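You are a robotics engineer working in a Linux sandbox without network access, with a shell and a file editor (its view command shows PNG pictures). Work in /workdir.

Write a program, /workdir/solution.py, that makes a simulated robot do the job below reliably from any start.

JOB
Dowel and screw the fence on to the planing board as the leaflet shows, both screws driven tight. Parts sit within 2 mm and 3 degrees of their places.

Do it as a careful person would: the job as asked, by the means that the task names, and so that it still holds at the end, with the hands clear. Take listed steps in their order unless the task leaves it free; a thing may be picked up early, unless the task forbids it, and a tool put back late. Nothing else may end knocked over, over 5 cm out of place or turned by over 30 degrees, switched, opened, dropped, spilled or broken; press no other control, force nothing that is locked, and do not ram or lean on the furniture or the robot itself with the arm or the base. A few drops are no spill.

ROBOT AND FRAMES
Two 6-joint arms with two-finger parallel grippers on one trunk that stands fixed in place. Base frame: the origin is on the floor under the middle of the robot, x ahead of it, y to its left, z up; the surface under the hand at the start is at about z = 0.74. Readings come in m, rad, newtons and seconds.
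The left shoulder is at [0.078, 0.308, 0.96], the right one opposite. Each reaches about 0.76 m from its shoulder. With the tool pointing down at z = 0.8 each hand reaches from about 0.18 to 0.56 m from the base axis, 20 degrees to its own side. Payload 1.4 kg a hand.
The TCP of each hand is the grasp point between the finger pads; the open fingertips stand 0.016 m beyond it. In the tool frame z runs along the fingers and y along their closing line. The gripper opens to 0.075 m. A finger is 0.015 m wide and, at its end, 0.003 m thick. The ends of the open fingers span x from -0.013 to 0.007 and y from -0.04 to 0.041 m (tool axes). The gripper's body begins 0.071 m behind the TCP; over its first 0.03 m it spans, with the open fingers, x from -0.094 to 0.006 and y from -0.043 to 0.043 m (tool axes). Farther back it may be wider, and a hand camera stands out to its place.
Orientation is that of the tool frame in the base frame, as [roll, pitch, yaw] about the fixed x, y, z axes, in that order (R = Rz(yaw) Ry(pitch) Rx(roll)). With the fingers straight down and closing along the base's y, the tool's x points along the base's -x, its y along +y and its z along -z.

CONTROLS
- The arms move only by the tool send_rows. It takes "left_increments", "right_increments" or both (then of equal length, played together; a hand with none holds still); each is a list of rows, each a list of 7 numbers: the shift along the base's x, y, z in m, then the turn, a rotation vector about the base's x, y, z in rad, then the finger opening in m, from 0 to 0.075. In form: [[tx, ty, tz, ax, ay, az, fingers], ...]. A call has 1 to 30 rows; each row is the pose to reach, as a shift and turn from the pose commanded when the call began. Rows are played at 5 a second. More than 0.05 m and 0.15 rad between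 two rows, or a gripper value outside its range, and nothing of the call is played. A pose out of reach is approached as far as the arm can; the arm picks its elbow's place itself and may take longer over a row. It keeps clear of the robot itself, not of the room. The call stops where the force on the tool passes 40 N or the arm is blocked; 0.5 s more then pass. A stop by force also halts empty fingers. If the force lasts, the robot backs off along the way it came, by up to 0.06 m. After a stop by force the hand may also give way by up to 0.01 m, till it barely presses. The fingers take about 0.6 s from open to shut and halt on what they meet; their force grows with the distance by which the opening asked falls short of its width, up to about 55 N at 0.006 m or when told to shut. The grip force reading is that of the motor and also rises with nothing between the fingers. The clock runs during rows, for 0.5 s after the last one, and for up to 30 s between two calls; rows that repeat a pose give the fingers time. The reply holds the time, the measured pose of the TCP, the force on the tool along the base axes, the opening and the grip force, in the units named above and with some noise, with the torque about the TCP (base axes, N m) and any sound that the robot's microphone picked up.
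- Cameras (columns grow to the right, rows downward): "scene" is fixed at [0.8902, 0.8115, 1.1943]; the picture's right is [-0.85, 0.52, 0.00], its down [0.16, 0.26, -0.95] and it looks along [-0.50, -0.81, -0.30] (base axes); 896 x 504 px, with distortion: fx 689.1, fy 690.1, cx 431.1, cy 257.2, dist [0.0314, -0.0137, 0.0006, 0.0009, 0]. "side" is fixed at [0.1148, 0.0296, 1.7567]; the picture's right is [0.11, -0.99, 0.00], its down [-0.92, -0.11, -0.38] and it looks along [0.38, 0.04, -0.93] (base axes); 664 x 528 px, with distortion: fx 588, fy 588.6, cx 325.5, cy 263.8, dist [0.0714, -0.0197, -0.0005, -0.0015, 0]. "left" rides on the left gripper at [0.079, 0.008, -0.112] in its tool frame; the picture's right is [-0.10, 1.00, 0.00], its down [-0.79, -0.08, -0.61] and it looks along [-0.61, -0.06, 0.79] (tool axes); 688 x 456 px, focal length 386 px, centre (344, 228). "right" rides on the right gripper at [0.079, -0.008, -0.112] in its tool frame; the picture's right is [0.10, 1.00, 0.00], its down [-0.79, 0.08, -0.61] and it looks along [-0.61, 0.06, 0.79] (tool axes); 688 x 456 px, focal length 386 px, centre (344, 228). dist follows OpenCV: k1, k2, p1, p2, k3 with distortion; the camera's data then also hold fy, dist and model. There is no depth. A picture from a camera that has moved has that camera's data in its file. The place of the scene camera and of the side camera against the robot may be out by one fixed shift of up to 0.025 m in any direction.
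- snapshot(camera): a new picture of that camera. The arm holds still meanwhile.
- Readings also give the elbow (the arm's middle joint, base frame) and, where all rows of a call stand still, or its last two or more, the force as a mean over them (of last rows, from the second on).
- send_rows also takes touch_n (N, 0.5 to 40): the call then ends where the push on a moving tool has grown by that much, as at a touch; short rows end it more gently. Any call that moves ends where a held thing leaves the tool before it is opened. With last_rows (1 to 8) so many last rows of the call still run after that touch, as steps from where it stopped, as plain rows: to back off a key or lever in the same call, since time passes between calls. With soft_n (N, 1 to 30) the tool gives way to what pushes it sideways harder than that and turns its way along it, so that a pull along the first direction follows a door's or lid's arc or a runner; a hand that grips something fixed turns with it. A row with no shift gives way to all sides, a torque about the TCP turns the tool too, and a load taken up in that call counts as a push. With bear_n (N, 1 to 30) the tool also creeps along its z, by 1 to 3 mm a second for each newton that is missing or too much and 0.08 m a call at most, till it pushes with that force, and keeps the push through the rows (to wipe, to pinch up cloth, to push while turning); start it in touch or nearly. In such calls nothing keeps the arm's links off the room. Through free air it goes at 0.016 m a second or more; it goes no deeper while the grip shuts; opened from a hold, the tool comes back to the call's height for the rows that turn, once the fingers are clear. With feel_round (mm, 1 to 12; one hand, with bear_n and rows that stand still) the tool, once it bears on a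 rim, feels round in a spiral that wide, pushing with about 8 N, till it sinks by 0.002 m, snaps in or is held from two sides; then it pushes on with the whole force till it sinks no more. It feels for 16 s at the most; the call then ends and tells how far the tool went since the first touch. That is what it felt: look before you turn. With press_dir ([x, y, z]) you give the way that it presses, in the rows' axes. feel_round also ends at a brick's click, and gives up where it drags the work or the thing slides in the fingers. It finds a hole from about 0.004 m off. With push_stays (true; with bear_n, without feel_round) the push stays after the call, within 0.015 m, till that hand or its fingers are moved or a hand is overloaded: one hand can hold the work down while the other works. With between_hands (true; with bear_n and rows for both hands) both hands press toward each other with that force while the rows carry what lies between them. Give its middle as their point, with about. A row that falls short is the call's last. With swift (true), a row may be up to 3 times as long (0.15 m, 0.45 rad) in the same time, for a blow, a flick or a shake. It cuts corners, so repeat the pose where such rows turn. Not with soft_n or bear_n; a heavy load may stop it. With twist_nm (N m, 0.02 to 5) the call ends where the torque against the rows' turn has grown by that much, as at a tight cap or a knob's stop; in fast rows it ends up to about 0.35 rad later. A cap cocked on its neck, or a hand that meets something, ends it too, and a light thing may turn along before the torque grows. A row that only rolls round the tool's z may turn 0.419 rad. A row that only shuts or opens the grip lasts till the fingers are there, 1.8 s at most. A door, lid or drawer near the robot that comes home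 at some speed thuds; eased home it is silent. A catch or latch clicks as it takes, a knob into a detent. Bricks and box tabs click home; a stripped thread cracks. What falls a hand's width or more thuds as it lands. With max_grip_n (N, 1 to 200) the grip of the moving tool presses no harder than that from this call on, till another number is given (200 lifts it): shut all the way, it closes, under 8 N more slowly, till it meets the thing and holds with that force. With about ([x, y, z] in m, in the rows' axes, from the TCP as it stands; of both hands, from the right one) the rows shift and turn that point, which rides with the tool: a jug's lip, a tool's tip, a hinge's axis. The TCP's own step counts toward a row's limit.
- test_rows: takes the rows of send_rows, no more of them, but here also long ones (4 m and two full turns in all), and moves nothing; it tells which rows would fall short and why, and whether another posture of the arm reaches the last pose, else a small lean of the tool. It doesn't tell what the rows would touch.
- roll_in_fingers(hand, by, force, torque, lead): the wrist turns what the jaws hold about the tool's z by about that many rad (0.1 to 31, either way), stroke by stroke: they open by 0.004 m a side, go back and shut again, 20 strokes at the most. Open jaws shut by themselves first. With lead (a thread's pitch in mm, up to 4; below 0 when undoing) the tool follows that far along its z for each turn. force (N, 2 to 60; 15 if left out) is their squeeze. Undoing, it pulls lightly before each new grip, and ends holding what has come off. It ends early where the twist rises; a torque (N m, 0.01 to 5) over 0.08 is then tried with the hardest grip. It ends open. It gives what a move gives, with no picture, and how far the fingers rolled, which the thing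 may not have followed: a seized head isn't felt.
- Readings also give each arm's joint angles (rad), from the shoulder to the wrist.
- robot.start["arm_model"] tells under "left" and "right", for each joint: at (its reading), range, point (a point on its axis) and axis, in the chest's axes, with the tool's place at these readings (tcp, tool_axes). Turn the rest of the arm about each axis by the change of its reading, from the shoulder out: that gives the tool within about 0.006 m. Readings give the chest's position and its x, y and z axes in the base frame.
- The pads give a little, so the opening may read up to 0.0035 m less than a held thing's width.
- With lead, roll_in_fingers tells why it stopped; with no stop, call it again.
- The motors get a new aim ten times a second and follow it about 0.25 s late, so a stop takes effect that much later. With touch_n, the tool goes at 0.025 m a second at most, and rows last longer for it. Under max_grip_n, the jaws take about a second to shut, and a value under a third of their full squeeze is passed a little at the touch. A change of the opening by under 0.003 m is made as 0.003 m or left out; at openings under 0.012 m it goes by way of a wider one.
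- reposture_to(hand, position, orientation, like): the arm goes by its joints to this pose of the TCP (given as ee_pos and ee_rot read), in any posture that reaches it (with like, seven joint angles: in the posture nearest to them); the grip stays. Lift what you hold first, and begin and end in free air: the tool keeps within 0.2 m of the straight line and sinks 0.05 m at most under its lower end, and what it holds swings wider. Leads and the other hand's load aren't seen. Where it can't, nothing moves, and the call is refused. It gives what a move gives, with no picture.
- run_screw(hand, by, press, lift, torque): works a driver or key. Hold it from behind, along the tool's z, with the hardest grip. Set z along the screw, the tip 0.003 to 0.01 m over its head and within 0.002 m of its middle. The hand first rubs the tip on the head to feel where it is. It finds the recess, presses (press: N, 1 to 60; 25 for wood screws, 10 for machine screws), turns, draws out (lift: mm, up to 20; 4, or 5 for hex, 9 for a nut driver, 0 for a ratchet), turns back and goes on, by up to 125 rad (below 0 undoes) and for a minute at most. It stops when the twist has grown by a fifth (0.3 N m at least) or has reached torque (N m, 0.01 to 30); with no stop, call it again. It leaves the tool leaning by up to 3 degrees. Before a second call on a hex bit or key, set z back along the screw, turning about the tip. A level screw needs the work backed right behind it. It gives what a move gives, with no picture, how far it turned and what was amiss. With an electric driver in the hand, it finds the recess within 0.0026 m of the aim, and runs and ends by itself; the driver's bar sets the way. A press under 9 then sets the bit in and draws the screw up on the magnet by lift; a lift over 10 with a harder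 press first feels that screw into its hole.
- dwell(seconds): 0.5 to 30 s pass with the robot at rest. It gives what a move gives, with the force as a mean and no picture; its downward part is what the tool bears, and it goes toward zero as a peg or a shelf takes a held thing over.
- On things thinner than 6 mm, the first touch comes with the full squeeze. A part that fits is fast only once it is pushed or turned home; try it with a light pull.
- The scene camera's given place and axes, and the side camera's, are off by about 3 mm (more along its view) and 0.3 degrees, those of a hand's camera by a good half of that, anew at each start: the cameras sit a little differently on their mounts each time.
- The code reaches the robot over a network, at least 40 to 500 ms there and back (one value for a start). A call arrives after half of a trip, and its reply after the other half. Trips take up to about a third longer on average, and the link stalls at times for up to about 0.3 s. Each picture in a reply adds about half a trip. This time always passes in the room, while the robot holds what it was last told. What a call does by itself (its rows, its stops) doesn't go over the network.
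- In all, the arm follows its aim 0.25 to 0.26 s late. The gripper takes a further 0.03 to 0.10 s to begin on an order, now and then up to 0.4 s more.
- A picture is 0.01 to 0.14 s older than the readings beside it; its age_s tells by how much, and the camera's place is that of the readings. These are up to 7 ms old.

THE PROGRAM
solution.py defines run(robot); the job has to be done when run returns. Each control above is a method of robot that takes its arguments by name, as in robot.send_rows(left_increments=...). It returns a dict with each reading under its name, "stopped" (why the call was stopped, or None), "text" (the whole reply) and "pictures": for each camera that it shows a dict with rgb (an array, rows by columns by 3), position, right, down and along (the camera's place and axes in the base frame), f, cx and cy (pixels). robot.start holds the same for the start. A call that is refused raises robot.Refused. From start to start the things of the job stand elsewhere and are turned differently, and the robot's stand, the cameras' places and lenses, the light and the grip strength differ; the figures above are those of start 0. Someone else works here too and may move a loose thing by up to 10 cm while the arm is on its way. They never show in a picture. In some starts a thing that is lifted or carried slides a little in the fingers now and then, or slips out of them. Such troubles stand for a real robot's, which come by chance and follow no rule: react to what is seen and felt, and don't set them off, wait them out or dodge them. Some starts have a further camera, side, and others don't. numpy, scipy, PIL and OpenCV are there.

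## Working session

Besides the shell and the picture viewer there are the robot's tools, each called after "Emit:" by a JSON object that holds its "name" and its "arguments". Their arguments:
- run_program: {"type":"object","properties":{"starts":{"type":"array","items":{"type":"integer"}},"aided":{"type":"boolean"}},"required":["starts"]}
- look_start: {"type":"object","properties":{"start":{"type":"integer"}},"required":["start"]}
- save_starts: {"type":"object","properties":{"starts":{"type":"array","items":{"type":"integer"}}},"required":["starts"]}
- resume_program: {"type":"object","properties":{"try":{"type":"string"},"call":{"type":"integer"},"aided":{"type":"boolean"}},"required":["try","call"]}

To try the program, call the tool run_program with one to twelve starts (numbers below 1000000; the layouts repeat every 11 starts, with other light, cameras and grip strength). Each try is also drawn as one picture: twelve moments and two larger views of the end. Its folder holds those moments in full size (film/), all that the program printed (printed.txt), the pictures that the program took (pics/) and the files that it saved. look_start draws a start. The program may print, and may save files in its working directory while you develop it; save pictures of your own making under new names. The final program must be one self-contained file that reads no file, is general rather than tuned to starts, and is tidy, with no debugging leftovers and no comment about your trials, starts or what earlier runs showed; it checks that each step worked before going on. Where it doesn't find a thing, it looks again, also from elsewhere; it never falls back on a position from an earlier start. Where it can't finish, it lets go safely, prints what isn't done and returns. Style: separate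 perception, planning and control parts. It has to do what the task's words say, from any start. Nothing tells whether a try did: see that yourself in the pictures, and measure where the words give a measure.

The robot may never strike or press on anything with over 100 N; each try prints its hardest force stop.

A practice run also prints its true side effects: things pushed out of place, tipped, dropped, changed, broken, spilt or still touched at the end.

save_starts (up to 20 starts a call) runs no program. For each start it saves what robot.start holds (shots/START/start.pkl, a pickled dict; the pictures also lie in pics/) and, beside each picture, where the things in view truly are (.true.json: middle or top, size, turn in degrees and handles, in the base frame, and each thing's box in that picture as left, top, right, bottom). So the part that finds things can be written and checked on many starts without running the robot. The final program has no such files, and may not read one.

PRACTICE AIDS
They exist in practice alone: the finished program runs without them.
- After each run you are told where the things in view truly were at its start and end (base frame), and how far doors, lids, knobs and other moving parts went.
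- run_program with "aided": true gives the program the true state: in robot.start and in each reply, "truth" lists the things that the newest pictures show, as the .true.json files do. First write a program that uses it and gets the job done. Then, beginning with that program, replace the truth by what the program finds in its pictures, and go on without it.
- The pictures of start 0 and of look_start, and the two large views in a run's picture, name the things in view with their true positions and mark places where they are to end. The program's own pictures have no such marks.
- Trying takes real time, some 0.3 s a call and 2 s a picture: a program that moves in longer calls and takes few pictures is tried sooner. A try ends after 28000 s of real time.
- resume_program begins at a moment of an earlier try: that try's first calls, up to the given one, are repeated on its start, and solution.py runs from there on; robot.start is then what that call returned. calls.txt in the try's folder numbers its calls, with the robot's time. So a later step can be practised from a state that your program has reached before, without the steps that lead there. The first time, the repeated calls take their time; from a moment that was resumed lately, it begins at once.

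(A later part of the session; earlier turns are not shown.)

```bash
cd /workdir; cat src/40_hand.py src/45_crew.py
```

```text
# =============================================================================
# Control: one arm
# =============================================================================

class Link:
    """The robot's calls, with the latest readings kept."""

    def __init__(self, robot):
        self.robot = robot
        self.readings = dict(robot.start)

    def call(self, name, **arguments):
        try:
            reply = getattr(self.robot, name)(**arguments)
        except self.robot.Refused as refusal:
            raise Trouble(f"the robot refused a call: {refusal}") from refusal
        self.readings.update(reply)
        return reply


class Hand:
    """Moves one tool. Goals are true poses in the base frame; the calibration turns them into readings."""

    STIFFNESS = np.array([80.0, 80.0, 80.0, 10.0, 10.0, 10.0])
    FRICTION = np.array([0.15, 0.36, 0.3, 0.3, 0.22, 0.25]) * DEG
    TRIM = np.array([0.02, 0.03, 0.03, 0.05, 0.05, 0.05])

    def __init__(self, link, side, kinematics, calibration):
        self.link, self.side, self.arm, self.calibration = link, side, kinematics, calibration
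        self.command, self.adrift = self.read, False
        self.joints = self.arm.joints(self.read)
        self.asked = min(self.opening, 0.075)
        self.slack, self.trim = np.zeros(6), np.zeros(6)
        self.weight, self.push = [], []
        self.held, self.cargo = None, np.zeros((0, 3))
        self.heard = ""

    def _reading(self, name):
        return self.link.readings[f"{self.side}_{name}"]

    @property
    def read(self):
        return pose(Rotation.from_euler("xyz", self._reading("ee_rot")).as_matrix(), self._reading("ee_pos"))

    @property
    def opening(self):
        return self._reading("grip_width")

    @property
    def posture(self):
        return Posture(self.side, self.joints, self.slack, self.weight + self.push)

    @property
    def tool(self):
        return self.calibration.true(self.posture)

    def look(self):
        picture = self.link.call("snapshot", camera=self.side)["pictures"][self.side]
        self._track([])
        return View(picture, self.read, self.posture, self.opening, self.calibration)

    def _track(self, passed):
        """Follows each joint through its play: the link trails the motor."""
        for joints in [self.arm.joints(tool) for tool in passed + [self.read]]:
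            self.slack = np.clip(self.slack - (joints - self.joints), -Calibration.PLAY, Calibration.PLAY)
            self.joints = joints

    def play(self, commands, opening=None, **options):
        """Sends commanded poses as rows. If they are cut short, the command is taken from the readings."""
        if opening is not None:
            self.asked = opening
        while commands:
            rows = [[*difference(command, self.command), self.asked] for command in commands[:30]]
            count = next((k for k, row in enumerate(rows) if norm(row[3:6]) > 2.4), len(rows))
            reply = self.link.call("send_rows", **{f"{self.side}_increments": np.array(rows[:count]).tolist()}, **options)
            self.heard = reply["text"]
            if reply["stopped"] or "out of reach" in reply["text"]:
                self._track([])
                self.command, self.push, self.trim, self.adrift = self.read, [], np.zeros(6), True
                if "left the tool" in reply["text"]:
                    self.unload()
                raise Trouble(f"the {self.side} arm's move was cut short ({reply['stopped'] or 'out of reach'})")
            self._track([] if self.push else commands[:count][:-3])
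            self.command, commands = commands[count - 1], commands[count:]

    def _command_for(self, goal, sense=np.zeros(6)):
        """The command that holds the tool at the goal. The joints are springs; those that turn in some sense trail by their friction."""
        loads = self.weight + self.push
        slack = self.slack - sense * Calibration.PLAY - np.abs(sense) * self.slack
        q = self.calibration.joints(self.side, goal, slack, loads)
        q = q + self.trim + sense * self.FRICTION - self.arm.load_torques(q, loads) / self.STIFFNESS
        q[2] = max(q[2], self.arm.straight)
        return self.arm.forward(np.clip(q, self.arm.low + 0.01, self.arm.high - 0.01))

    @staticmethod
    def _paced(path, step, turn):
        """Rows along a dense path, easing in and out."""
        cost = np.r_[0, np.cumsum([max(d / step, a / turn) + 1e-9 for d, a in map(gap, path, path[1:])])]
        count = int(np.ceil(cost[-1] + min(2.0, cost[-1])))
        speed = np.minimum(1, np.minimum(np.arange(count) + 0.7, np.arange(count)[::-1] + 0.3) / 2)
        marks = np.interp(np.cumsum(speed) / speed.sum() * cost[-1], cost, np.arange(len(path)))
        pieces = np.minimum(marks.astype(int), len(path) - 2)
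        return [blend(path[k], path[k + 1], mark - k) for k, mark in zip(pieces, marks)]

    def follow(self, goals, opening=None, step=0.035, turn=0.125):
        """Runs through a dense path of true poses."""
        self.trim = np.zeros(6)
        self.play(self._paced([self.command] + [self._command_for(goal) for goal in goals], step, turn), opening)

    def _lacking(self, goal):
        return self.calibration.joints(self.side, goal, self.slack, self.weight) - self.joints

    def line(self, goal, opening=None, step=0.015):
        """Straight to the goal, through free air."""
        sense = np.clip(self._lacking(goal) / (0.08 * DEG), -1, 1)
        path = [self.command, self._command_for(self.tool, sense), self._command_for(goal, sense)]
        self.play(self._paced(path, step, 0.08), opening)

    def miss(self, goal, points):
        """How far points of the tool are from where the goal has them; height counts less."""
        return np.linalg.norm((apply(goal, points) - apply(self.tool, points)) * (1, 1, 0.4), axis=-1).max()

    def settle(self, goal, within, points=((0, 0, 0),), tries=8):
        """Goes to the goal and corrects until the readings put these points of the tool there."""
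        for _ in range(tries):
            if self.miss(goal, points) < within and gap(self.tool, goal)[1] < 0.4 * DEG + 4 * within:
                return
            self.line(goal)
            self.trim = np.clip(self.trim + 0.35 * self._lacking(goal), -self.TRIM, self.TRIM)

    def height(self, goal, point):
        """How high a point of the tool is over where the goal has it."""
        return apply(self.tool, point)[2] - apply(goal, point)[2]

    def press(self, goal, point, forces, hold=0):
        """Pushes a point of the tool, which is in touch, down with rising force, keeping it over the goal. Gives its height."""
        for force in forces:
            height = self.height(goal, point)
            self.push = [(UP * force, point)]
            rows = self._paced([self.command, self._command_for(raised(goal, height - 0.001))], 0.015, 0.08)
            self.play(rows + rows[-1:] * hold)
        return self.height(goal, point)

    def touch(self, goal, point, above, within, force):
        """Comes down on a point of the tool from that far above the goal and bears on it lightly. Gives its height."""
        self.settle(raised(goal, above + 0.006), 0.004, [point])
        self.settle(raised(goal, above), within, [point])
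        self.line(raised(goal, -0.003), step=0.005)
        return self.press(goal, point, [force])

    def feel(self, goal, point, highest, within):
        """The height over the goal of what lies under a point of the tool, which is known to be no higher than that."""
        self.settle(raised(goal, highest + 0.004), within, [point])
        self.line(raised(goal, highest - 0.004), step=0.005)
        for _ in range(3):
            height = self.height(goal, point)
            self.line(raised(goal, height - 0.004), step=0.005)
            if self.height(goal, point) > height - 0.0012:
                break
        return self.press(goal, point, [3])

    def shove(self, goal, point, force):
        """A short, firm push of a point that is in touch at the goal, so that it has no time to wander; then up again."""
        light, self.push = self.command, [(UP * force, point)]
        firm = self._command_for(goal)
        count = int(np.ceil(max(np.divide(gap(light, firm), (0.14, 0.42)))))
        ramp = [blend(light, firm, k / count) for k in range(count + 1)]
        self.push = [(UP * 3, point)]
        try:
            self.play(ramp[1:] + ramp[::-1], swift=True)
        except Trouble:
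            note("shove cut", extra({"text": self.heard})[0])
        self.lift(0.012)

    def ease(self):
        """Takes the push off, staying where the tool is."""
        if self.push:
            tool, self.push = self.tool, []
            self.play(self._paced([self.command, self._command_for(tool)], 0.02, 0.08))

    def lift(self, height, opening=None, step=0.015):
        """Straight up from where the tool is. After a stop, the readings in free air tell anew what is commanded."""
        self.ease()
        before = self.joints
        self.line(raised(self.tool, height + 0.018 * self.adrift), opening, step)
        if self.adrift:
            sense = np.clip((self.joints - before) / (0.3 * DEG), -1, 1)
            self.command, self.adrift = self._command_for(self.tool, sense), False

    def unload(self):
        self.held, self.cargo, self.weight = None, np.zeros((0, 3)), []

    def grip(self, opening):
        self.play([self.command] * 4, opening)
        return self.opening


# =============================================================================
# Control: both arms at the bench
# =============================================================================

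def patch(near, far, right, left, height=TABLE):
    """Points spread over a rectangle."""
    return np.array(list(itertools.product(np.linspace(near, far, 4), np.linspace(right, left, 4), [height])))


class Crew:
    """Moves that keep clear of things; looking for things, taking them and putting them down."""

    BENCH = {"right": ((0.33, 0.62, -0.32, 0.10), (0.58, 0.80, -0.25, 0.12)),
             "left": ((0.33, 0.60, -0.05, 0.30), (0.55, 0.82, -0.10, 0.30))}

    def __init__(self, robot):
        self.link = Link(robot)
        arms = {side: Kinematics(robot.start["arm_model"][side], robot.start["chest position"]) for side in ("left", "right")}
        self.calibration = Calibration(arms)
        self.left, self.right = (Hand(self.link, side, arms[side], self.calibration) for side in arms)
        self.scene = Scene(self.calibration)
        self.eyes = {}

    def other(self, hand):
        return self.right if hand is self.left else self.left

    def space(self, hand, without=None):
        return Space(hand, self.scene.heights(without), self.other(hand))

    def spaces(self, without=None):
        """The room that each hand has while the other is parked."""
        heights = self.scene.heights(without)
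        return [Space(hand, heights) for hand in (self.right, self.left)]

    def move(self, hand, goal, opening=None, without=None):
        path = self.space(hand, without).route(goal, hand.asked if opening is None else opening)
        if path is None:
            raise Trouble(f"the {hand.side} arm has no clear way")
        hand.follow(path, opening)

    def park(self, hand):
        x, y, _ = hand.arm.base
        goal = pose(aim(0, 8 * DEG), (x + 0.24, y + 0.08 * np.sign(y), TABLE + 0.25))
        if gap(hand.tool, goal)[0] > 0.04:
            self.move(hand, goal)

    def look_at(self, hand, points, distance, turn=0.0, tilt=0.0):
        """A view of the points, with about that turn from the arm's own direction; None if the arm can't get one."""
        self.park(self.other(hand))
        space = self.space(hand)
        goal = space.viewpoint(self.eyes[hand.side], points, distance, space.bearing(np.mean(points, 0)) + turn, tilt)
        path = None if goal is None else space.route(goal, 0)
        if path is None:
            return None
        hand.follow(path, 0)
        return hand.look()

    def first_survey(self):
        """Finds the bed, calibrates both arms on it, and takes stock of the bench."""
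        scene, views = self.scene, []

        def look(hand, points, distance, turn=0, tilt=0):
            view = self.look_at(hand, points, distance, turn * DEG, tilt * DEG)
            if view:
                scene.calibrate(view)
                views.append(view)

        for hand in (self.left, self.right):
            hand.grip(0)
            self.eyes[hand.side] = hand.look()
        near, far = (patch(*area) for area in self.BENCH["right"])
        for hand, turn in ((self.right, 0), (self.right, 40), (self.right, -40), (self.left, 0)):
            if scene[BED] is None:
                look(hand, near, 0.4, turn, -10)
        if scene[BED] is None:
            raise Trouble("the bed is not to be seen")
        look(self.right, patch(0.48, 0.68, -0.48, -0.2, TABLE + 0.07), 0.33, 20, 10)
        scene.take_stock(views, [BLOCK])
        look(self.right, far, 0.4, 0, 15)
        for turn, tilt in ((90, -30), (0, 30), (-90, -25)):
            look(self.right, scene.bed_points(), 0.25, turn, tilt)
        for turn, tilt in ((10, -5), (-20, 35)):
            look(self.left, scene.bed_points(), 0.32, turn, tilt)
        near, far = (patch(*area) for area in self.BENCH["left"])
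        for points, distance, turn, tilt in ((near, 0.33, -60, -20), (near, 0.33, 30, -15), (far, 0.4, 0, 15), (far, 0.4, -50, 5)):
            look(self.left, points, distance, turn, tilt)
        for side in self.eyes:
            own = [view for view in views if view.side == side]
            pixel = find_fingertips(own) if len(own) > 2 else None
            if pixel is not None:
                self.calibration.add_fingertips(own[0], pixel)
        scene.frames[BED.name] = flat_pose(*self.calibration.marks[-1])
        scene.take_stock(views, [FENCE, STAND, BLOCK])

    def survey(self, boxes, attempt):
        """Looks the bench over again, each time from another side."""
        views, turn = [], (0, 35, -35)[attempt % 3] * DEG
        for hand in (self.left, self.right):
            views += [self.look_at(hand, patch(*area), 0.36, turn, 0) for area in self.BENCH[hand.side][::-1]]
        self.scene.take_stock([view for view in views if view], [BED, *boxes])

    def sight(self, hand, box, distance=0.28, tilt=-10 * DEG):
        """Looks at a box from above, if need be from several sides; gives the view and the box's fit."""
        for turn, farther in ((0, 1), (50 * DEG, 1.3), (-50 * DEG, 1.3)):
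            view = self.look_at(hand, corners(self.scene[box], box.size), distance * farther, turn, tilt)
            fit = view and (box.spot(view, self.scene[box]) or box.search([view]))
            if fit:
                self.scene.place(box, fit.world)
                return view, fit
        raise Trouble(f"the {box.name} is not to be seen")

    def measure_twice(self, points, target, measure):
        """What a measure gives in two views of the left camera, whose lines of sight to the target lie well apart."""
        space, used, results = self.space(self.left), [], []
        outlooks = space.outlooks(self.eyes["left"], points, target)
        for _ in range(7):
            if not outlooks:
                break
            outlook = best_outlook(outlooks, used or outlooks)
            outlooks = [other for other in outlooks if gap(other.tool, outlook.tool)[0] > 0.05]
            path = space.route(outlook.tool, 0)
            if path is not None:
                self.left.follow(path, 0)
                result = measure(self.left.look())
                note("outlook", dg(outlook.way, 0), round(outlook.error, 2), result is not None)
                if result is not None:
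                    used.append(outlook)
                    results.append(result)
            if len(results) == 2:
                return results
        raise Trouble("the left camera doesn't find the work")

    def hover(self, grip, without):
        """Brings the open hand over a grip and gives its view from there."""
        self.park(self.other(grip.hand))
        self.move(grip.hand, raised(grip.tool, HOVER), grip.opening, without)
        return grip.hand.look()

    def take(self, grip, thing, skin):
        """Comes down from the hover, shuts on a thing and lifts it. Gives the thing's pose in the tool frame."""
        hand, corner = grip.hand, lowest_corner(grip.tool[:3, :3])
        if grip.grounded:
            height = hand.touch(grip.tool, corner, 0.006, 0.0012, 1.5)
        else:
            hand.settle(raised(grip.tool, 0.014), 0.003, [corner])
            hand.settle(grip.tool, 0.001, [corner])
            height = 0.0
        held = centred(inverse(hand.tool) @ raised(thing, height))
        width = hand.grip(0) if height < 0.006 else 0
        note("take", hand.side, "height", mm(height), "width", mm(width))
        if not grip.holding[0] < width < grip.holding[1]:
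            hand.grip(grip.opening)
            hand.lift(HOVER)
            raise Trouble("the grip missed")
        hand.cargo, hand.held = apply(held, skin), held
        hand.lift(HOVER)

    def put(self, hand, place, opening):
        """Sets the held thing down at a place and lets go of it."""
        tool = place @ inverse(hand.held)
        self.move(hand, raised(tool, HOVER))
        height = hand.touch(tool, hand.held[:3, 3], 0.006, 0.003, 1.5)
        note("put", mm(height))
        self.release(hand, opening)

    def free(self, places):
        """After a mishap: takes both hands off the work, and sets what they still hold down at one of the places."""
        for hand in (self.right, self.left):
            if hand.held is not None and hand.opening < 0.002:
                hand.unload()
            if hand.adrift or self.space(hand).clearance(hand.tool, hand.opening, hand.cargo) < 0.015:
                hand.lift(HOVER)
            if hand.held is not None:
                self.park(self.other(hand))
                space = self.space(hand)
                opening = min(0.075, hand.opening + 0.018)
                fitting = (place for place in both_ways(places) if space.allows(place @ inverse(hand.held), opening))
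                self.put(hand, next(fitting, flattened(hand.tool @ hand.held, places[0][2, 3])), opening)

    @staticmethod
    def release(hand, opening):
        hand.unload()
        hand.play([hand.command] * 2, min(opening, hand.opening + 0.006))
        hand.grip(opening)
        hand.lift(HOVER)
```

```bash
cd /workdir; cat src/22_things.py src/24_scene.py
```

```text
# =============================================================================
# Perception: the things of the job
# =============================================================================

# Each box has its frame's origin under its middle; a dowel's is in its middle, with x along it.
BED_SIZE = np.array([0.19, 0.26, 0.024])
BED_STEP, BED_REBATE = -0.045, 0.016
BED_TOP = TABLE + BED_SIZE[2]
FENCE_SIZE = np.array([0.14, 0.04, 0.022])
FENCE_SEAT = pose(place=(0.025, -0.085, BED_SIZE[2]))
SCREW_HOLES = np.array([(-0.020, 0, FENCE_SIZE[2]), (0.020, 0, FENCE_SIZE[2])])
DOWEL_HOLES = apply(FENCE_SEAT, [(-0.053, 0, 0), (0.053, 0, 0)])
DOWEL_RADIUS, DOWEL_LENGTH, DOWEL_PROUD = 0.004, 0.030, 0.014
DOWEL_SIZE = np.array([DOWEL_LENGTH, 2 * DOWEL_RADIUS, 2 * DOWEL_RADIUS])
DOWEL_SKIN = np.array([(x * DOWEL_LENGTH, DOWEL_RADIUS * np.cos(a), DOWEL_RADIUS * np.sin(a))
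                       for x in (-0.49, 0.49) for a in np.arange(12) * np.pi / 6])
STAND_SIZE = np.array([0.12, 0.03, 0.032])
STAND_HEADS = np.array([(0.015, 0, 0.041), (0.045, 0, 0.041)])
HEAD_RADIUS, SCREW_BELOW = 0.004, 0.034
BLOCK_SIZE = np.array([0.19, 0.07, 0.07])
BLOCK_BIT = np.array([-0.0425, 0.0, 0.006])
# The driver's frame has its origin in the bit's tip and z up its shaft.
SHAFT_RADIUS, BIT_RADIUS, DRIVER_GRIP, DRIVER_WEIGHT = 0.003, 0.0023, 0.150, 3.2
DRIVER_SKIN = np.array([(radius * np.cos(a), radius * np.sin(a), z) for a in np.arange(4) * np.pi / 2
                        for z, radius in ((0, 0), (0.04, 0.003), (0.09, 0.02), (0.13, 0.025), (0.17, 0.025), (0.22, 0.025))])
RECESS = 0.002
PANEL = Shape()
PANEL.face((-0.0213, -0.013, 0.126), (-0.0213, 0.013, 0.190), (-1, 0, 0), 0.0012)
PANEL.sharp = False


def bed_shape():
    shape = Shape()
    x, y, z = BED_SIZE * (0.5, 0.5, 1)
    shape.face((BED_STEP, -y, z), (x, y, z), UP)
    shape.face((-x, -y, BED_REBATE), (BED_STEP, y, BED_REBATE), UP, skip=[(1, 0, 0)])
    for sign in (-1, 1):
        shape.edge((sign * x, -y, 0), (sign * x, y, 0), (sign, 0, 0), -UP, 0.01)
        shape.edge((-x, sign * y, 0), (x, sign * y, 0), (0, sign, 0), -UP, 0.01)
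    for centre in DOWEL_HOLES:
        shape.hole(centre, DOWEL_RADIUS)
    for centre in apply(FENCE_SEAT, SCREW_HOLES * (1, 1, 0)):
        shape.hole(centre, 0.00135, 6)
    return shape


def corners(frame, size):
    return apply(frame, np.array(list(itertools.product((-0.5, 0.5), (-0.5, 0.5), (0, 1)))) * size)


def box_skin(size):
    """Points over a box's foot and top."""
    return np.mgrid[-0.5:0.5:7j, -0.5:0.5:2j, 0:1:2j].reshape(3, -1).T * size


def flattened(frame, height=TABLE):
    return flat_pose(*frame[:2, 3], yaw_of(frame), height)


def share_of(view, mask, points, least=0.3):
    """How much of the points that the view shows lies on the mask; None if it shows too few."""
    pixels = view.project(points)
    shown = view.shows(pixels)
    return float(sample(mask.astype(np.float32), pixels[shown]).mean()) if shown.mean() > least else None


class Box:
    """A box-like thing, and how to find it in views."""

    def __init__(self, name, size, shape, colour, least):
        self.name, self.size, self.shape, self.colour, self.least = name, size, shape, colour, least

    def top(self, frame):
        grid = np.mgrid[-0.4:0.4:9j, -0.3:0.3:3j, 1:1:1j].reshape(3, -1).T
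        return apply(frame, grid * self.size)

    def votes(self, view):
        """The pixels that speak for it (1) and against it (-1)."""
        return 1.0 * view.timber - view.bench

    def plausible(self, view, frame):
        return (share_of(view, getattr(view, self.colour), self.top(frame), 0.1) or 0) > 0.45

    def spot(self, view, frame, shift=0.003, turn=2 * DEG, doubt=1.0, covered=None):
        """Its fit near a pose, or None."""
        fit = locate(view, self.shape, frame, lying(view, frame, shift, turn, doubt), view.timber, self.votes(view), covered)
        return fit if fit.share > self.least and fit.matched > 35 and self.plausible(view, fit.world) else None

    def guesses(self, views):
        found = search_box(views, lambda view: 1.0 * view.wood - view.bare, self.size, 3)
        return [frame @ pose(rot_z(turn)) for frame in found for turn in (0, np.pi)]

    def search(self, views, doubt=2.0):
        """Its best fit anywhere, or None."""
        fits = []
        for frame in self.guesses(views):
            shown = [view for view in views if self.plausible(view, frame)]
            shown.sort(key=lambda view: -self._sight(view, frame))
            fits += [self.spot(view, frame, 0.006, 4 * DEG, doubt) for view in shown[:2]]
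        return max(filter(None, fits), key=lambda fit: fit.score, default=None)

    def _sight(self, view, frame):
        ray = frame[:3, 3] - view.camera[:3, 3]
        return view.shows(view.project(apply(frame, self.shape.points))).mean() ** 2 * -ray[2] / norm(ray) ** 1.5


class Fence(Box):
    def guesses(self, views):
        return [frame for height in (TABLE, BED_TOP) for frame in search_box(views, self.votes, self.size, 2, height)]

    def held(self, view, expected):
        """Its fit between the fingers, or None."""
        fit = locate(view, self.shape, view.tool @ expected, spread((0.004, 0.001, 0.004), (1 * DEG, 4 * DEG, 1 * DEG)),
                     view.timber, self.votes(view))
        return fit if fit.share > self.least and fit.matched > 25 else None

    def votes(self, view):
        return 1.0 * view.walnut - (view.bare | (view.wood & (view.light > 0.3)))


class Stand(Box):
    """The screws' stand. Other parts have its size, so it is known by the heads that it still holds."""

    def plausible(self, view, frame):
        return super().plausible(view, frame) and any(find_head(view, head) is not None for head in apply(frame, STAND_HEADS))

    def guesses(self, views):
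        found = search_box(views, lambda view: 1.0 * (view.timber | view.steel) - view.bare, self.size, 40)
        return [frame @ pose(rot_z(turn)) for frame in found for turn in (0, np.pi)]


class Block(Box):
    """The tool block, known by the electric driver's green body above it."""

    def guesses(self, views):
        evidence = sum(Plan.warp(view, 2.0 * view.green - ~view.hidden, TABLE + height)
                       for view in views for height in (0.13, 0.16, 0.19, 0.215))
        evidence = ndimage.uniform_filter(evidence, 15)
        if evidence.max() < 1.5:
            return []
        place = Plan.places(np.unravel_index(np.argmax(evidence), evidence.shape))
        frames = [flat_pose(*place, yaw) @ pose(place=-BLOCK_BIT * (1, 1, 0)) for yaw in np.arange(0, 360, 6) * DEG]
        tops = sum(Plan.warp(view, view.wood * 1.0 - 2 * view.bench, TABLE + self.size[2]) for view in views)
        return [max(frames, key=lambda frame: tops[Plan.footprint(frame, self.size)].sum())]


BED = Box("bed", BED_SIZE, bed_shape(), "wood", 0.8)
FENCE = Fence("fence", FENCE_SIZE, Shape.box(FENCE_SIZE, [(x, 0.004) for x in SCREW_HOLES[:, 0]]), "walnut", 0.55)
STAND = Stand("stand", STAND_SIZE, Shape.box(STAND_SIZE, [(-0.045, 0.004), (-0.015, 0.004)]), "timber", 0.55)
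BLOCK = Block("block", BLOCK_SIZE, Shape.box(BLOCK_SIZE, pitch=0.006), "timber", 0.5)


def find_fingertips(views):
    """The pixel of the shut fingers' apex; they are what stays dark from view to view."""
    left, top = np.round(views[0].project_held(FINGERTIP)).astype(int) - (25, 18)
    patch = np.max([view.rgb[top:top + 50, left:left + 50, 0] for view in views], 0)
    dark, light = np.percentile(patch[40:], 10), np.median(patch[:6])
    cover = np.clip((light - patch) / (light - dark + 1e-6), 0, 1)
    solid = cover > 0.6
    rows = np.flatnonzero(solid.sum(1) >= 3)
    if light < 1.6 * dark or not len(rows) or not 6 < rows[0] < 32 or solid[rows[0] + 3].sum() > 18:
        return None
    return np.array([left + np.nonzero(solid[rows[0] + 1:rows[0] + 5])[1].mean(), top + rows[0] - 0.5])


def find_head(view, near, within=0.007):
    """The middle of a screw's head near a point and at its height, or None."""
    cell = 0.0005
    span = int((within + 2 * HEAD_RADIUS) / cell)
    grid = np.stack(np.mgrid[-span:span + 1, -span:span + 1], -1) * cell
    pixels = view.project(near + np.pad(grid, ((0, 0), (0, 0), (0, 1))))
    if view.shows(pixels[span - 10:span + 11, span - 10:span + 11]).mean() < 0.9:
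        return None
    radius = np.linalg.norm(grid, axis=-1)
    disc, ring = radius < HEAD_RADIUS, (radius > 1.3 * HEAD_RADIUS) & (radius < 1.9 * HEAD_RADIUS)
    grey = sample(grow(view.steel, 1) * np.clip((view.blue - 0.02) / 0.18, 0, 1), pixels)
    score = cv2.filter2D(grey, -1, disc / disc.sum() - ring / ring.sum())
    score[radius > within] = 0
    if score.max() < 0.4:
        return None
    best = score > 0.9 * score.max()
    return near + np.r_[grid[best].mean(0), 0]


def brightness(view, centre, radii):
    """How light level rings round a point are, each as the median of what shows of it."""
    angles = np.arange(16) * np.pi / 8
    pixels = view.project(centre + np.multiply.outer(radii, np.c_[np.cos(angles), np.sin(angles), np.zeros(16)]))
    return np.array([np.median(sample(view.light, ring[shown])) if shown.sum() > 5 else np.nan
                     for ring, shown in zip(pixels, view.shows(pixels))])


def gapes(view, hole):
    """Whether a dowel's hole is seen to be empty."""
    inside, around = brightness(view, hole, (0.002, 0.008))
    note("gapes", round(inside - around, 2))
    return inside < around - 0.7


def fit_dowel(view, frame, shift, turn, on_bench):
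    """The fit of a dowel that lies near a pose."""
    shape = Shape.rod(apply(inverse(frame), view.camera[:3, 3]), DOWEL_RADIUS, DOWEL_LENGTH)
    masks = (~view.bench, ~view.timber) if on_bench else (~view.gripper, None)
    return fit_shape(view, shape, inverse(view.tool) @ frame, lying(view, frame, shift, turn, 0.05), *masks, reaches=(4, 3, 2, 2))


def dowels_on_bench(view):
    """Fits of the small wooden things on the bench that have a dowel's size."""
    height = TABLE + DOWEL_RADIUS
    count, labels, stats, _ = cv2.connectedComponentsWithStats(view.timber.astype(np.uint8))
    fits = []
    for label in range(1, count):
        if not 40 < stats[label, cv2.CC_STAT_AREA] < 6000:
            continue
        blob = labels == label
        around = grow(blob, 5) & ~grow(blob, 2)
        pixels = np.argwhere(blob)[:, ::-1].astype(float)
        if view.bench[around].mean() < 0.6 or not view.shows(pixels).all():
            continue
        points = view.on_level(pixels, height)
        if np.ptp(points, axis=0).max() > 0.07:
            continue
        middle = points.mean(0)
        for axis in np.linalg.svd(points - middle, full_matrices=False)[2][:2]:
            fit = fit_dowel(view, flat_pose(*middle[:2], np.arctan2(axis[1], axis[0]), height), 0.003, 15 * DEG, True)
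            outline = view.outline(view.project(apply(fit.world, DOWEL_SKIN)))
            fit.overlap = (outline & blob).sum() / (outline | blob).sum()
            if fit.overlap > 0.62 and fit.share > 0.5:
                fits.append(fit)
                break
    return fits


def dowel_on_bed(view, bed, taken):
    """The fit of a dowel that lies on the bed, or None. Wood on wood shows only by its shading."""
    cell = 0.001
    half = (BED_SIZE[:2] / 2 / cell).astype(int)
    grid = np.stack(np.mgrid[-half[0]:half[0] + 1, -half[1]:half[1] + 1], -1) * cell
    level = np.where(grid[..., :1] < BED_STEP, BED_REBATE, BED_SIZE[2]) + DOWEL_RADIUS
    pixels = view.project(apply(bed, np.concatenate([grid, level], -1)))
    usable = view.shows(pixels) & (sample(view.timber.astype(np.float32), pixels) > 0.5)
    for hole in taken:
        usable &= np.linalg.norm(grid - hole[:2], axis=-1) > 0.014
    flat = sample(view.rgb, pixels)
    flat[~usable] = np.median(flat[usable], 0) if usable.any() else 0
    flat = flat.astype(np.uint8)
    odd = np.abs(np.log((flat + 4.0) / (cv2.medianBlur(flat, 25) + 4.0))).mean(-1)
    odd = (np.minimum(odd, 0.2) * usable).astype(np.float32)
    near = np.stack(np.mgrid[-26:27, -26:27], -1) * cell
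    yaws, scores = np.arange(0, 180, 10) * DEG, []
    for yaw in yaws:
        along, across = np.abs(near @ rot_z(yaw)[:2, :2]).transpose(2, 0, 1)
        inner = (along < 0.015) & (across < 0.004)
        ends, sides = (along > 0.018) & (along < 0.026) & (across < 0.004), (along < 0.015) & (np.abs(across - 0.01) < 0.003)
        scores.append(cv2.filter2D(odd, -1, inner / inner.sum() - 0.7 * ends / ends.sum() - 0.7 * sides / sides.sum()))
    best, turn = np.max(scores, 0), np.argmax(scores, 0)
    peaks = np.argwhere((best == ndimage.maximum_filter(best, 15)) & (best > 0.03))
    fits = []
    for peak in sorted(map(tuple, peaks), key=lambda peak: -best[peak])[:3]:
        guess = bed @ flat_pose(*grid[peak], yaws[turn[peak]], level[peak][0])
        fits += [fit_dowel(view, guess @ pose(place=(x, y, 0)), 0.002, 6 * DEG, False)
                 for x in (-0.002, 0.002) for y in (-0.0015, 0, 0.0015)]
    return max((fit for fit in fits if fit.share > 0.6 and fit.matched > 20), key=lambda fit: fit.score, default=None)


def held_dowel(view, expected):
    """A dowel's pose in the tool frame, seen end on between the fingers and over the bench; None if it sits askew."""
    cell, span, face = 0.0001, 130, 0.00285
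    across = np.array([0.0, 1.0, 0.0])
    axes = np.array([np.cross(expected[:3, 0], across), across])
    grid = np.stack(np.mgrid[-span:span + 1, -60:61], -1) * cell
    pixels = view.project_held(apply(expected, (-DOWEL_LENGTH / 2, 0, 0)) + grid @ axes)
    radius = np.linalg.norm(np.mgrid[-40:41, -40:41] * cell, axis=0)
    inner, outer = np.abs(radius - face + 0.0004) < 0.0004, np.abs(radius - face - 0.0004) < 0.0004
    score = cv2.filter2D(np.sqrt(sample(view.rgb[..., 0].copy(), pixels) / 255), -1, inner / inner.sum() - outer / outer.sum())
    score[:, :40] = score[:, -40:] = 0
    row, column = np.unravel_index(np.argmax(score), score.shape)
    labels, _ = ndimage.label(sample(view.red, pixels[:, column - 15:column + 16]).mean(1) > 0.17)
    extent = np.sum(labels == labels[row]) * cell
    note("held", mm(extent), mm(grid[row, column]), round(float(score.max()), 3))
    if not labels[row] or not 0.0055 < extent < 0.0098:
        return None
    return shifted(expected, grid[row, column] @ axes)


def held_driver(view, expected):
    """The driver's pose in the tool frame, from the black panel on its green body; None if that doesn't show."""
    dark = (view.red > -0.15) & (view.light < -0.1)
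    slide = spread((0.008, 0.0015, 0.008), (0.7 * DEG, 4 * DEG, 0.7 * DEG))
    fits = (fit_shape(view, PANEL, expected @ pose(place=-UP * sunk), slide, dark, view.green, (24, 12, 5, 3, 2))
            for sunk in (0, 0.01, -0.01, 0.02))
    foot = np.linspace((-0.0213, -0.01, 0.126), (-0.0213, 0.01, 0.126), 9)
    for fit in fits:
        sides = [share_of(view, mask, apply(fit.world, foot + UP * step)) or 0 for mask, step in ((dark, 0.0015), (view.green, -0.0015))]
        if fit.matched > 45 and min(sides) > 0.7:
            return fit
    return None


def across(view, point):
    """The level direction across the line of sight to a point."""
    return unit(np.cross(UP, point - view.camera[:3, 3]))


def rod_evidence(view, driver, low, high, radius, offsets):
    """For each offset across the line of sight, the evidence of a rod between two heights on the driver's axis."""
    axis = apply(driver, np.outer(np.arange(low, high, 0.001), UP))
    pixels = view.project(axis[:, None] + offsets[:, None] * across(view, driver[:3, 3]))
    shown, cell = view.shows(pixels), offsets[1] - offsets[0]
    colour = ndimage.uniform_filter1d(np.log(sample(view.rgb, pixels) + 12), 5, axis=0)
    step = np.linalg.norm(ndimage.gaussian_filter1d(colour, 0.0003 / cell, axis=1, order=1), axis=-1) / cell
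    edges = shown * step / (step + 90)
    sides, beyond = ([ndimage.shift(edges, (0, sign * round(reach / cell)), order=0) for sign in (-1, 1)]
                     for reach in (radius, radius + 0.0022))
    return (np.sqrt(sides[0] * sides[1]) - 0.2 * (beyond[0] + beyond[1])).sum(0) / np.maximum(shown.sum(0), len(axis) / 2)


def find_shaft(view, driver):
    """How far across the line of sight the bit is from where it is expected, or None. Bare steel shows by its edges."""
    offsets = np.linspace(-0.02, 0.02, 201)
    upper, middle, bit = (rod_evidence(view, driver, *part, offsets) for part in
                          ((0.045, 0.083, SHAFT_RADIUS), (0.019, 0.045, SHAFT_RADIUS), (0.006, 0.017, BIT_RADIUS)))
    whole = (0.4 * upper + 0.4 * middle + 0.2 * bit) * (np.abs(offsets) < 0.014)
    note("shaft", round(whole.max(), 2))
    if whole.max() < 0.3:
        return None
    lower = (0.15 * upper + 0.55 * middle + 0.3 * bit) * (np.abs(offsets - offsets[np.argmax(whole)]) < 0.003)
    return np.average(offsets, weights=np.maximum(lower - 0.8 * lower.max(), 0))


class Scene:
    """What is known of the bench: where the things are, and how high the rest stands."""

    LEVELS = (0.036, 0.024, 0.012, 0.0)
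    UNSEEN = 0.048

    def __init__(self, calibration):
        self.calibration = calibration
        self.frames = {}
        self.dowels = []
        self.filled = []
        self.driver_home = True
        self.clutter = np.full(Plan.SHAPE, self.UNSEEN, np.float32)
        self.green = np.zeros(Plan.SHAPE, bool)

    def __getitem__(self, box):
        return self.frames.get(box.name)

    def place(self, box, frame):
        """Notes where a box lies; it is no longer part of the clutter."""
        on_bed = box is FENCE and self.over_bed(frame[:3, 3])
        self.frames[box.name] = flattened(frame, BED_TOP if on_bed else TABLE)
        self.clutter[Plan.footprint(frame, box.size + 0.014)] = 0

    def over_bed(self, point):
        return self[BED] is not None and bool(np.all(np.abs(apply(inverse(self[BED]), point)[:2]) < BED_SIZE[:2] / 2))

    def bed_points(self):
        """Points over the bed and over the strip before it."""
        grid = np.mgrid[-0.8:0.5:4j, -0.5:0.5:4j, 1:1:1j].reshape(3, -1).T
        return apply(self[BED], grid * BED_SIZE)

    def sight_bed(self, view, covered=None):
        """The bed's pose as a near view shows it."""
        fit = BED.spot(view, self[BED], covered=covered)
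        if fit is None:
            raise Trouble("the bed is no longer where it was")
        note("bed", fit.matched, fit.expected, mm(fit.world[:3, 3] - self[BED][:3, 3]), dg(difference(fit.world, self[BED])[3:]))
        self.place(BED, fit.world)
        return fit.world

    def forget_dowel(self, dowel):
        self.dowels = [other for other in self.dowels if other is not dowel]

    def sight_dowel(self, view, dowel):
        """A loose dowel's pose as a near view shows it."""
        fits = [fit for fit in dowels_on_bench(view) if gap(fit.world, dowel)[0] < 0.015]
        fit = fits[0] if fits else fit_dowel(view, dowel, 0.003, 5 * DEG, not self.over_bed(dowel[:3, 3]))
        if fit.share < 0.4:
            if (share_of(view, view.bench, apply(dowel, DOWEL_SKIN / 2)) or 0) > 0.5:
                raise Trouble("the dowel is no longer where it was")
            return dowel
        seen = flat_pose(*fit.world[:2, 3], yaw_of(dowel) + wrap(yaw_of(fit.world) - yaw_of(dowel), np.pi), dowel[2, 3])
        self.forget_dowel(dowel)
        self.dowels.append(seen)
        return seen

    def sight_dowel_on_bed(self, view, bed):
        """The pose of a dowel that lies on the bed, from a view and the bed's fit in it; or None."""
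        self.dowels = [other for other in self.dowels if not self.over_bed(other[:3, 3])]
        fit = dowel_on_bed(view, bed.world, DOWEL_HOLES)
        if fit is None:
            return None
        local = inverse(bed.world) @ fit.world
        level = BED_REBATE if local[0, 3] < BED_STEP else BED_SIZE[2]
        self.dowels.append(self[BED] @ flattened(local, level + DOWEL_RADIUS))
        note("on bed", mm(local[:3, 3]), dg(yaw_of(local)), round(fit.share, 2))
        return self.dowels[-1]

    def carve(self, view):
        """Where the bench shows, nothing stands in the line of sight."""
        bare = ~grow(~view.bare, 1)
        for level in self.LEVELS:
            seen = Plan.warp(view, bare, TABLE + level) > 0.5
            self.clutter[seen] = np.minimum(self.clutter[seen], level)
        self.green |= Plan.warp(view, ~grow(~view.bench, 2), TABLE) > 0.5

    def bare_spots(self, near):
        """Points of the bench with only bench round them, the nearest first."""
        free = ~grow(~self.green | (self.heights() > 0), 7)
        spots = Plan.places(6 * np.argwhere(free[::6, ::6]))
        spots = np.c_[spots, np.full(len(spots), TABLE)]
        return spots[np.argsort(np.linalg.norm(spots - near, axis=1))]

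    def calibrate(self, view):
        """Fits the bed in a view, if it shows well, and improves the calibration by it."""
        doubt = (8, 4, 3)[min(2, self.calibration.count(view.side))]
        fit = None
        if self[BED] is not None:
            if view.shows(view.project(apply(self[BED], BED.shape.points))).mean() < 0.3:
                return
            fit = BED.spot(view, self[BED], 0.001, 0.2 * DEG, doubt)
        fit = fit or BED.search([view], doubt)
        if fit and fit.share > 0.87:
            self.frames[BED.name] = self.calibration.add_bed(view, fit)

    def take_stock(self, views, boxes):
        """Looks for these boxes and for the loose dowels in the views of a survey."""
        for view in views:
            view.update()
            self.carve(view)
        self.clutter[:np.argmax(self.green.sum(1) > 60)] = 0
        for box in boxes:
            fit = box.search(views)
            if fit:
                self.place(box, fit.world)
        if self[BED] is not None:
            self.place(BED, self[BED])
            self.dowels = self._loose_dowels(views)

    def _loose_dowels(self, views):
        sightings = [(view, fit) for view in views for fit in dowels_on_bench(view)]
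        sightings.sort(key=lambda pair: norm(pair[1].world[:3, 3] - pair[0].camera[:3, 3]) / pair[1].overlap ** 2)
        found = []
        for view, fit in sightings:
            frame = flattened(fit.world, TABLE + DOWEL_RADIUS)
            core = apply(frame, np.outer((-0.006, 0, 0.006), (1, 0, 0)))
            later = views[views.index(view) + 1:]
            gone = any((share_of(other, ~grow(~other.bench, 6), core) or 0) > 0.9 for other in later)
            if not gone and self._could_be_dowel(frame) and all(gap(frame, other)[0] > 0.015 for other in found):
                found.append(frame)
        return found

    def _could_be_dowel(self, frame):
        place = frame[:3, 3]
        return place[0] < 0.8 and not self.over_bed(place) and self.clutter[self._cell(place)] < self.UNSEEN

    @staticmethod
    def _cell(point):
        return tuple(np.clip(np.round(Plan.cells(point)).astype(int), 0, np.array(Plan.SHAPE) - 1))

    def heights(self, without=None):
        """How high things stand over the bench, with some margin round them. One thing may be left out."""
        heights = cv2.morphologyEx(self.clutter, cv2.MORPH_OPEN, np.ones((5, 5), np.uint8))

        def stamp(frame, size, top):
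            covered = Plan.footprint(frame, np.array([*size[:2], 0]))
            heights[covered] = np.maximum(heights[covered], top)

        for frame in self.dowels:
            if frame is not without:
                stamp(frame, DOWEL_SIZE, frame[2, 3] + DOWEL_RADIUS - TABLE)
        if self[BED] is not None:
            stamp(self[BED], BED_SIZE, BED_REBATE)
            stamp(self[BED] @ pose(place=((BED_SIZE[0] / 2 + BED_STEP) / 2, 0, 0)),
                  (BED_SIZE[0] / 2 - BED_STEP, BED_SIZE[1]), BED_SIZE[2])
            for hole in self.filled:
                stamp(self[BED] @ pose(place=DOWEL_HOLES[hole]), (0.008, 0.008), BED_SIZE[2] + DOWEL_LENGTH / 2)
        for box, extra in ((FENCE, 0), (STAND, 0.009), (BLOCK, 0)):
            if self[box] is not None and box is not without:
                stamp(self[box], box.size, self[box][2, 3] - TABLE + box.size[2] + extra)
        if self[BLOCK] is None:
            stamp(flat_pose(0.7, -0.35, 0), (0.4, 0.45), 0.24)
        else:
            stamp(self[BLOCK] @ pose(place=-BLOCK_BIT), (0.055, 0.055), 0.205)
            if self.driver_home and without is not BLOCK:
                stamp(self[BLOCK] @ pose(place=BLOCK_BIT), (0.07, 0.085), 0.235)
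        return cv2.dilate(heights, cv2.getStructuringElement(cv2.MORPH_ELLIPSE, (5, 5)))
```

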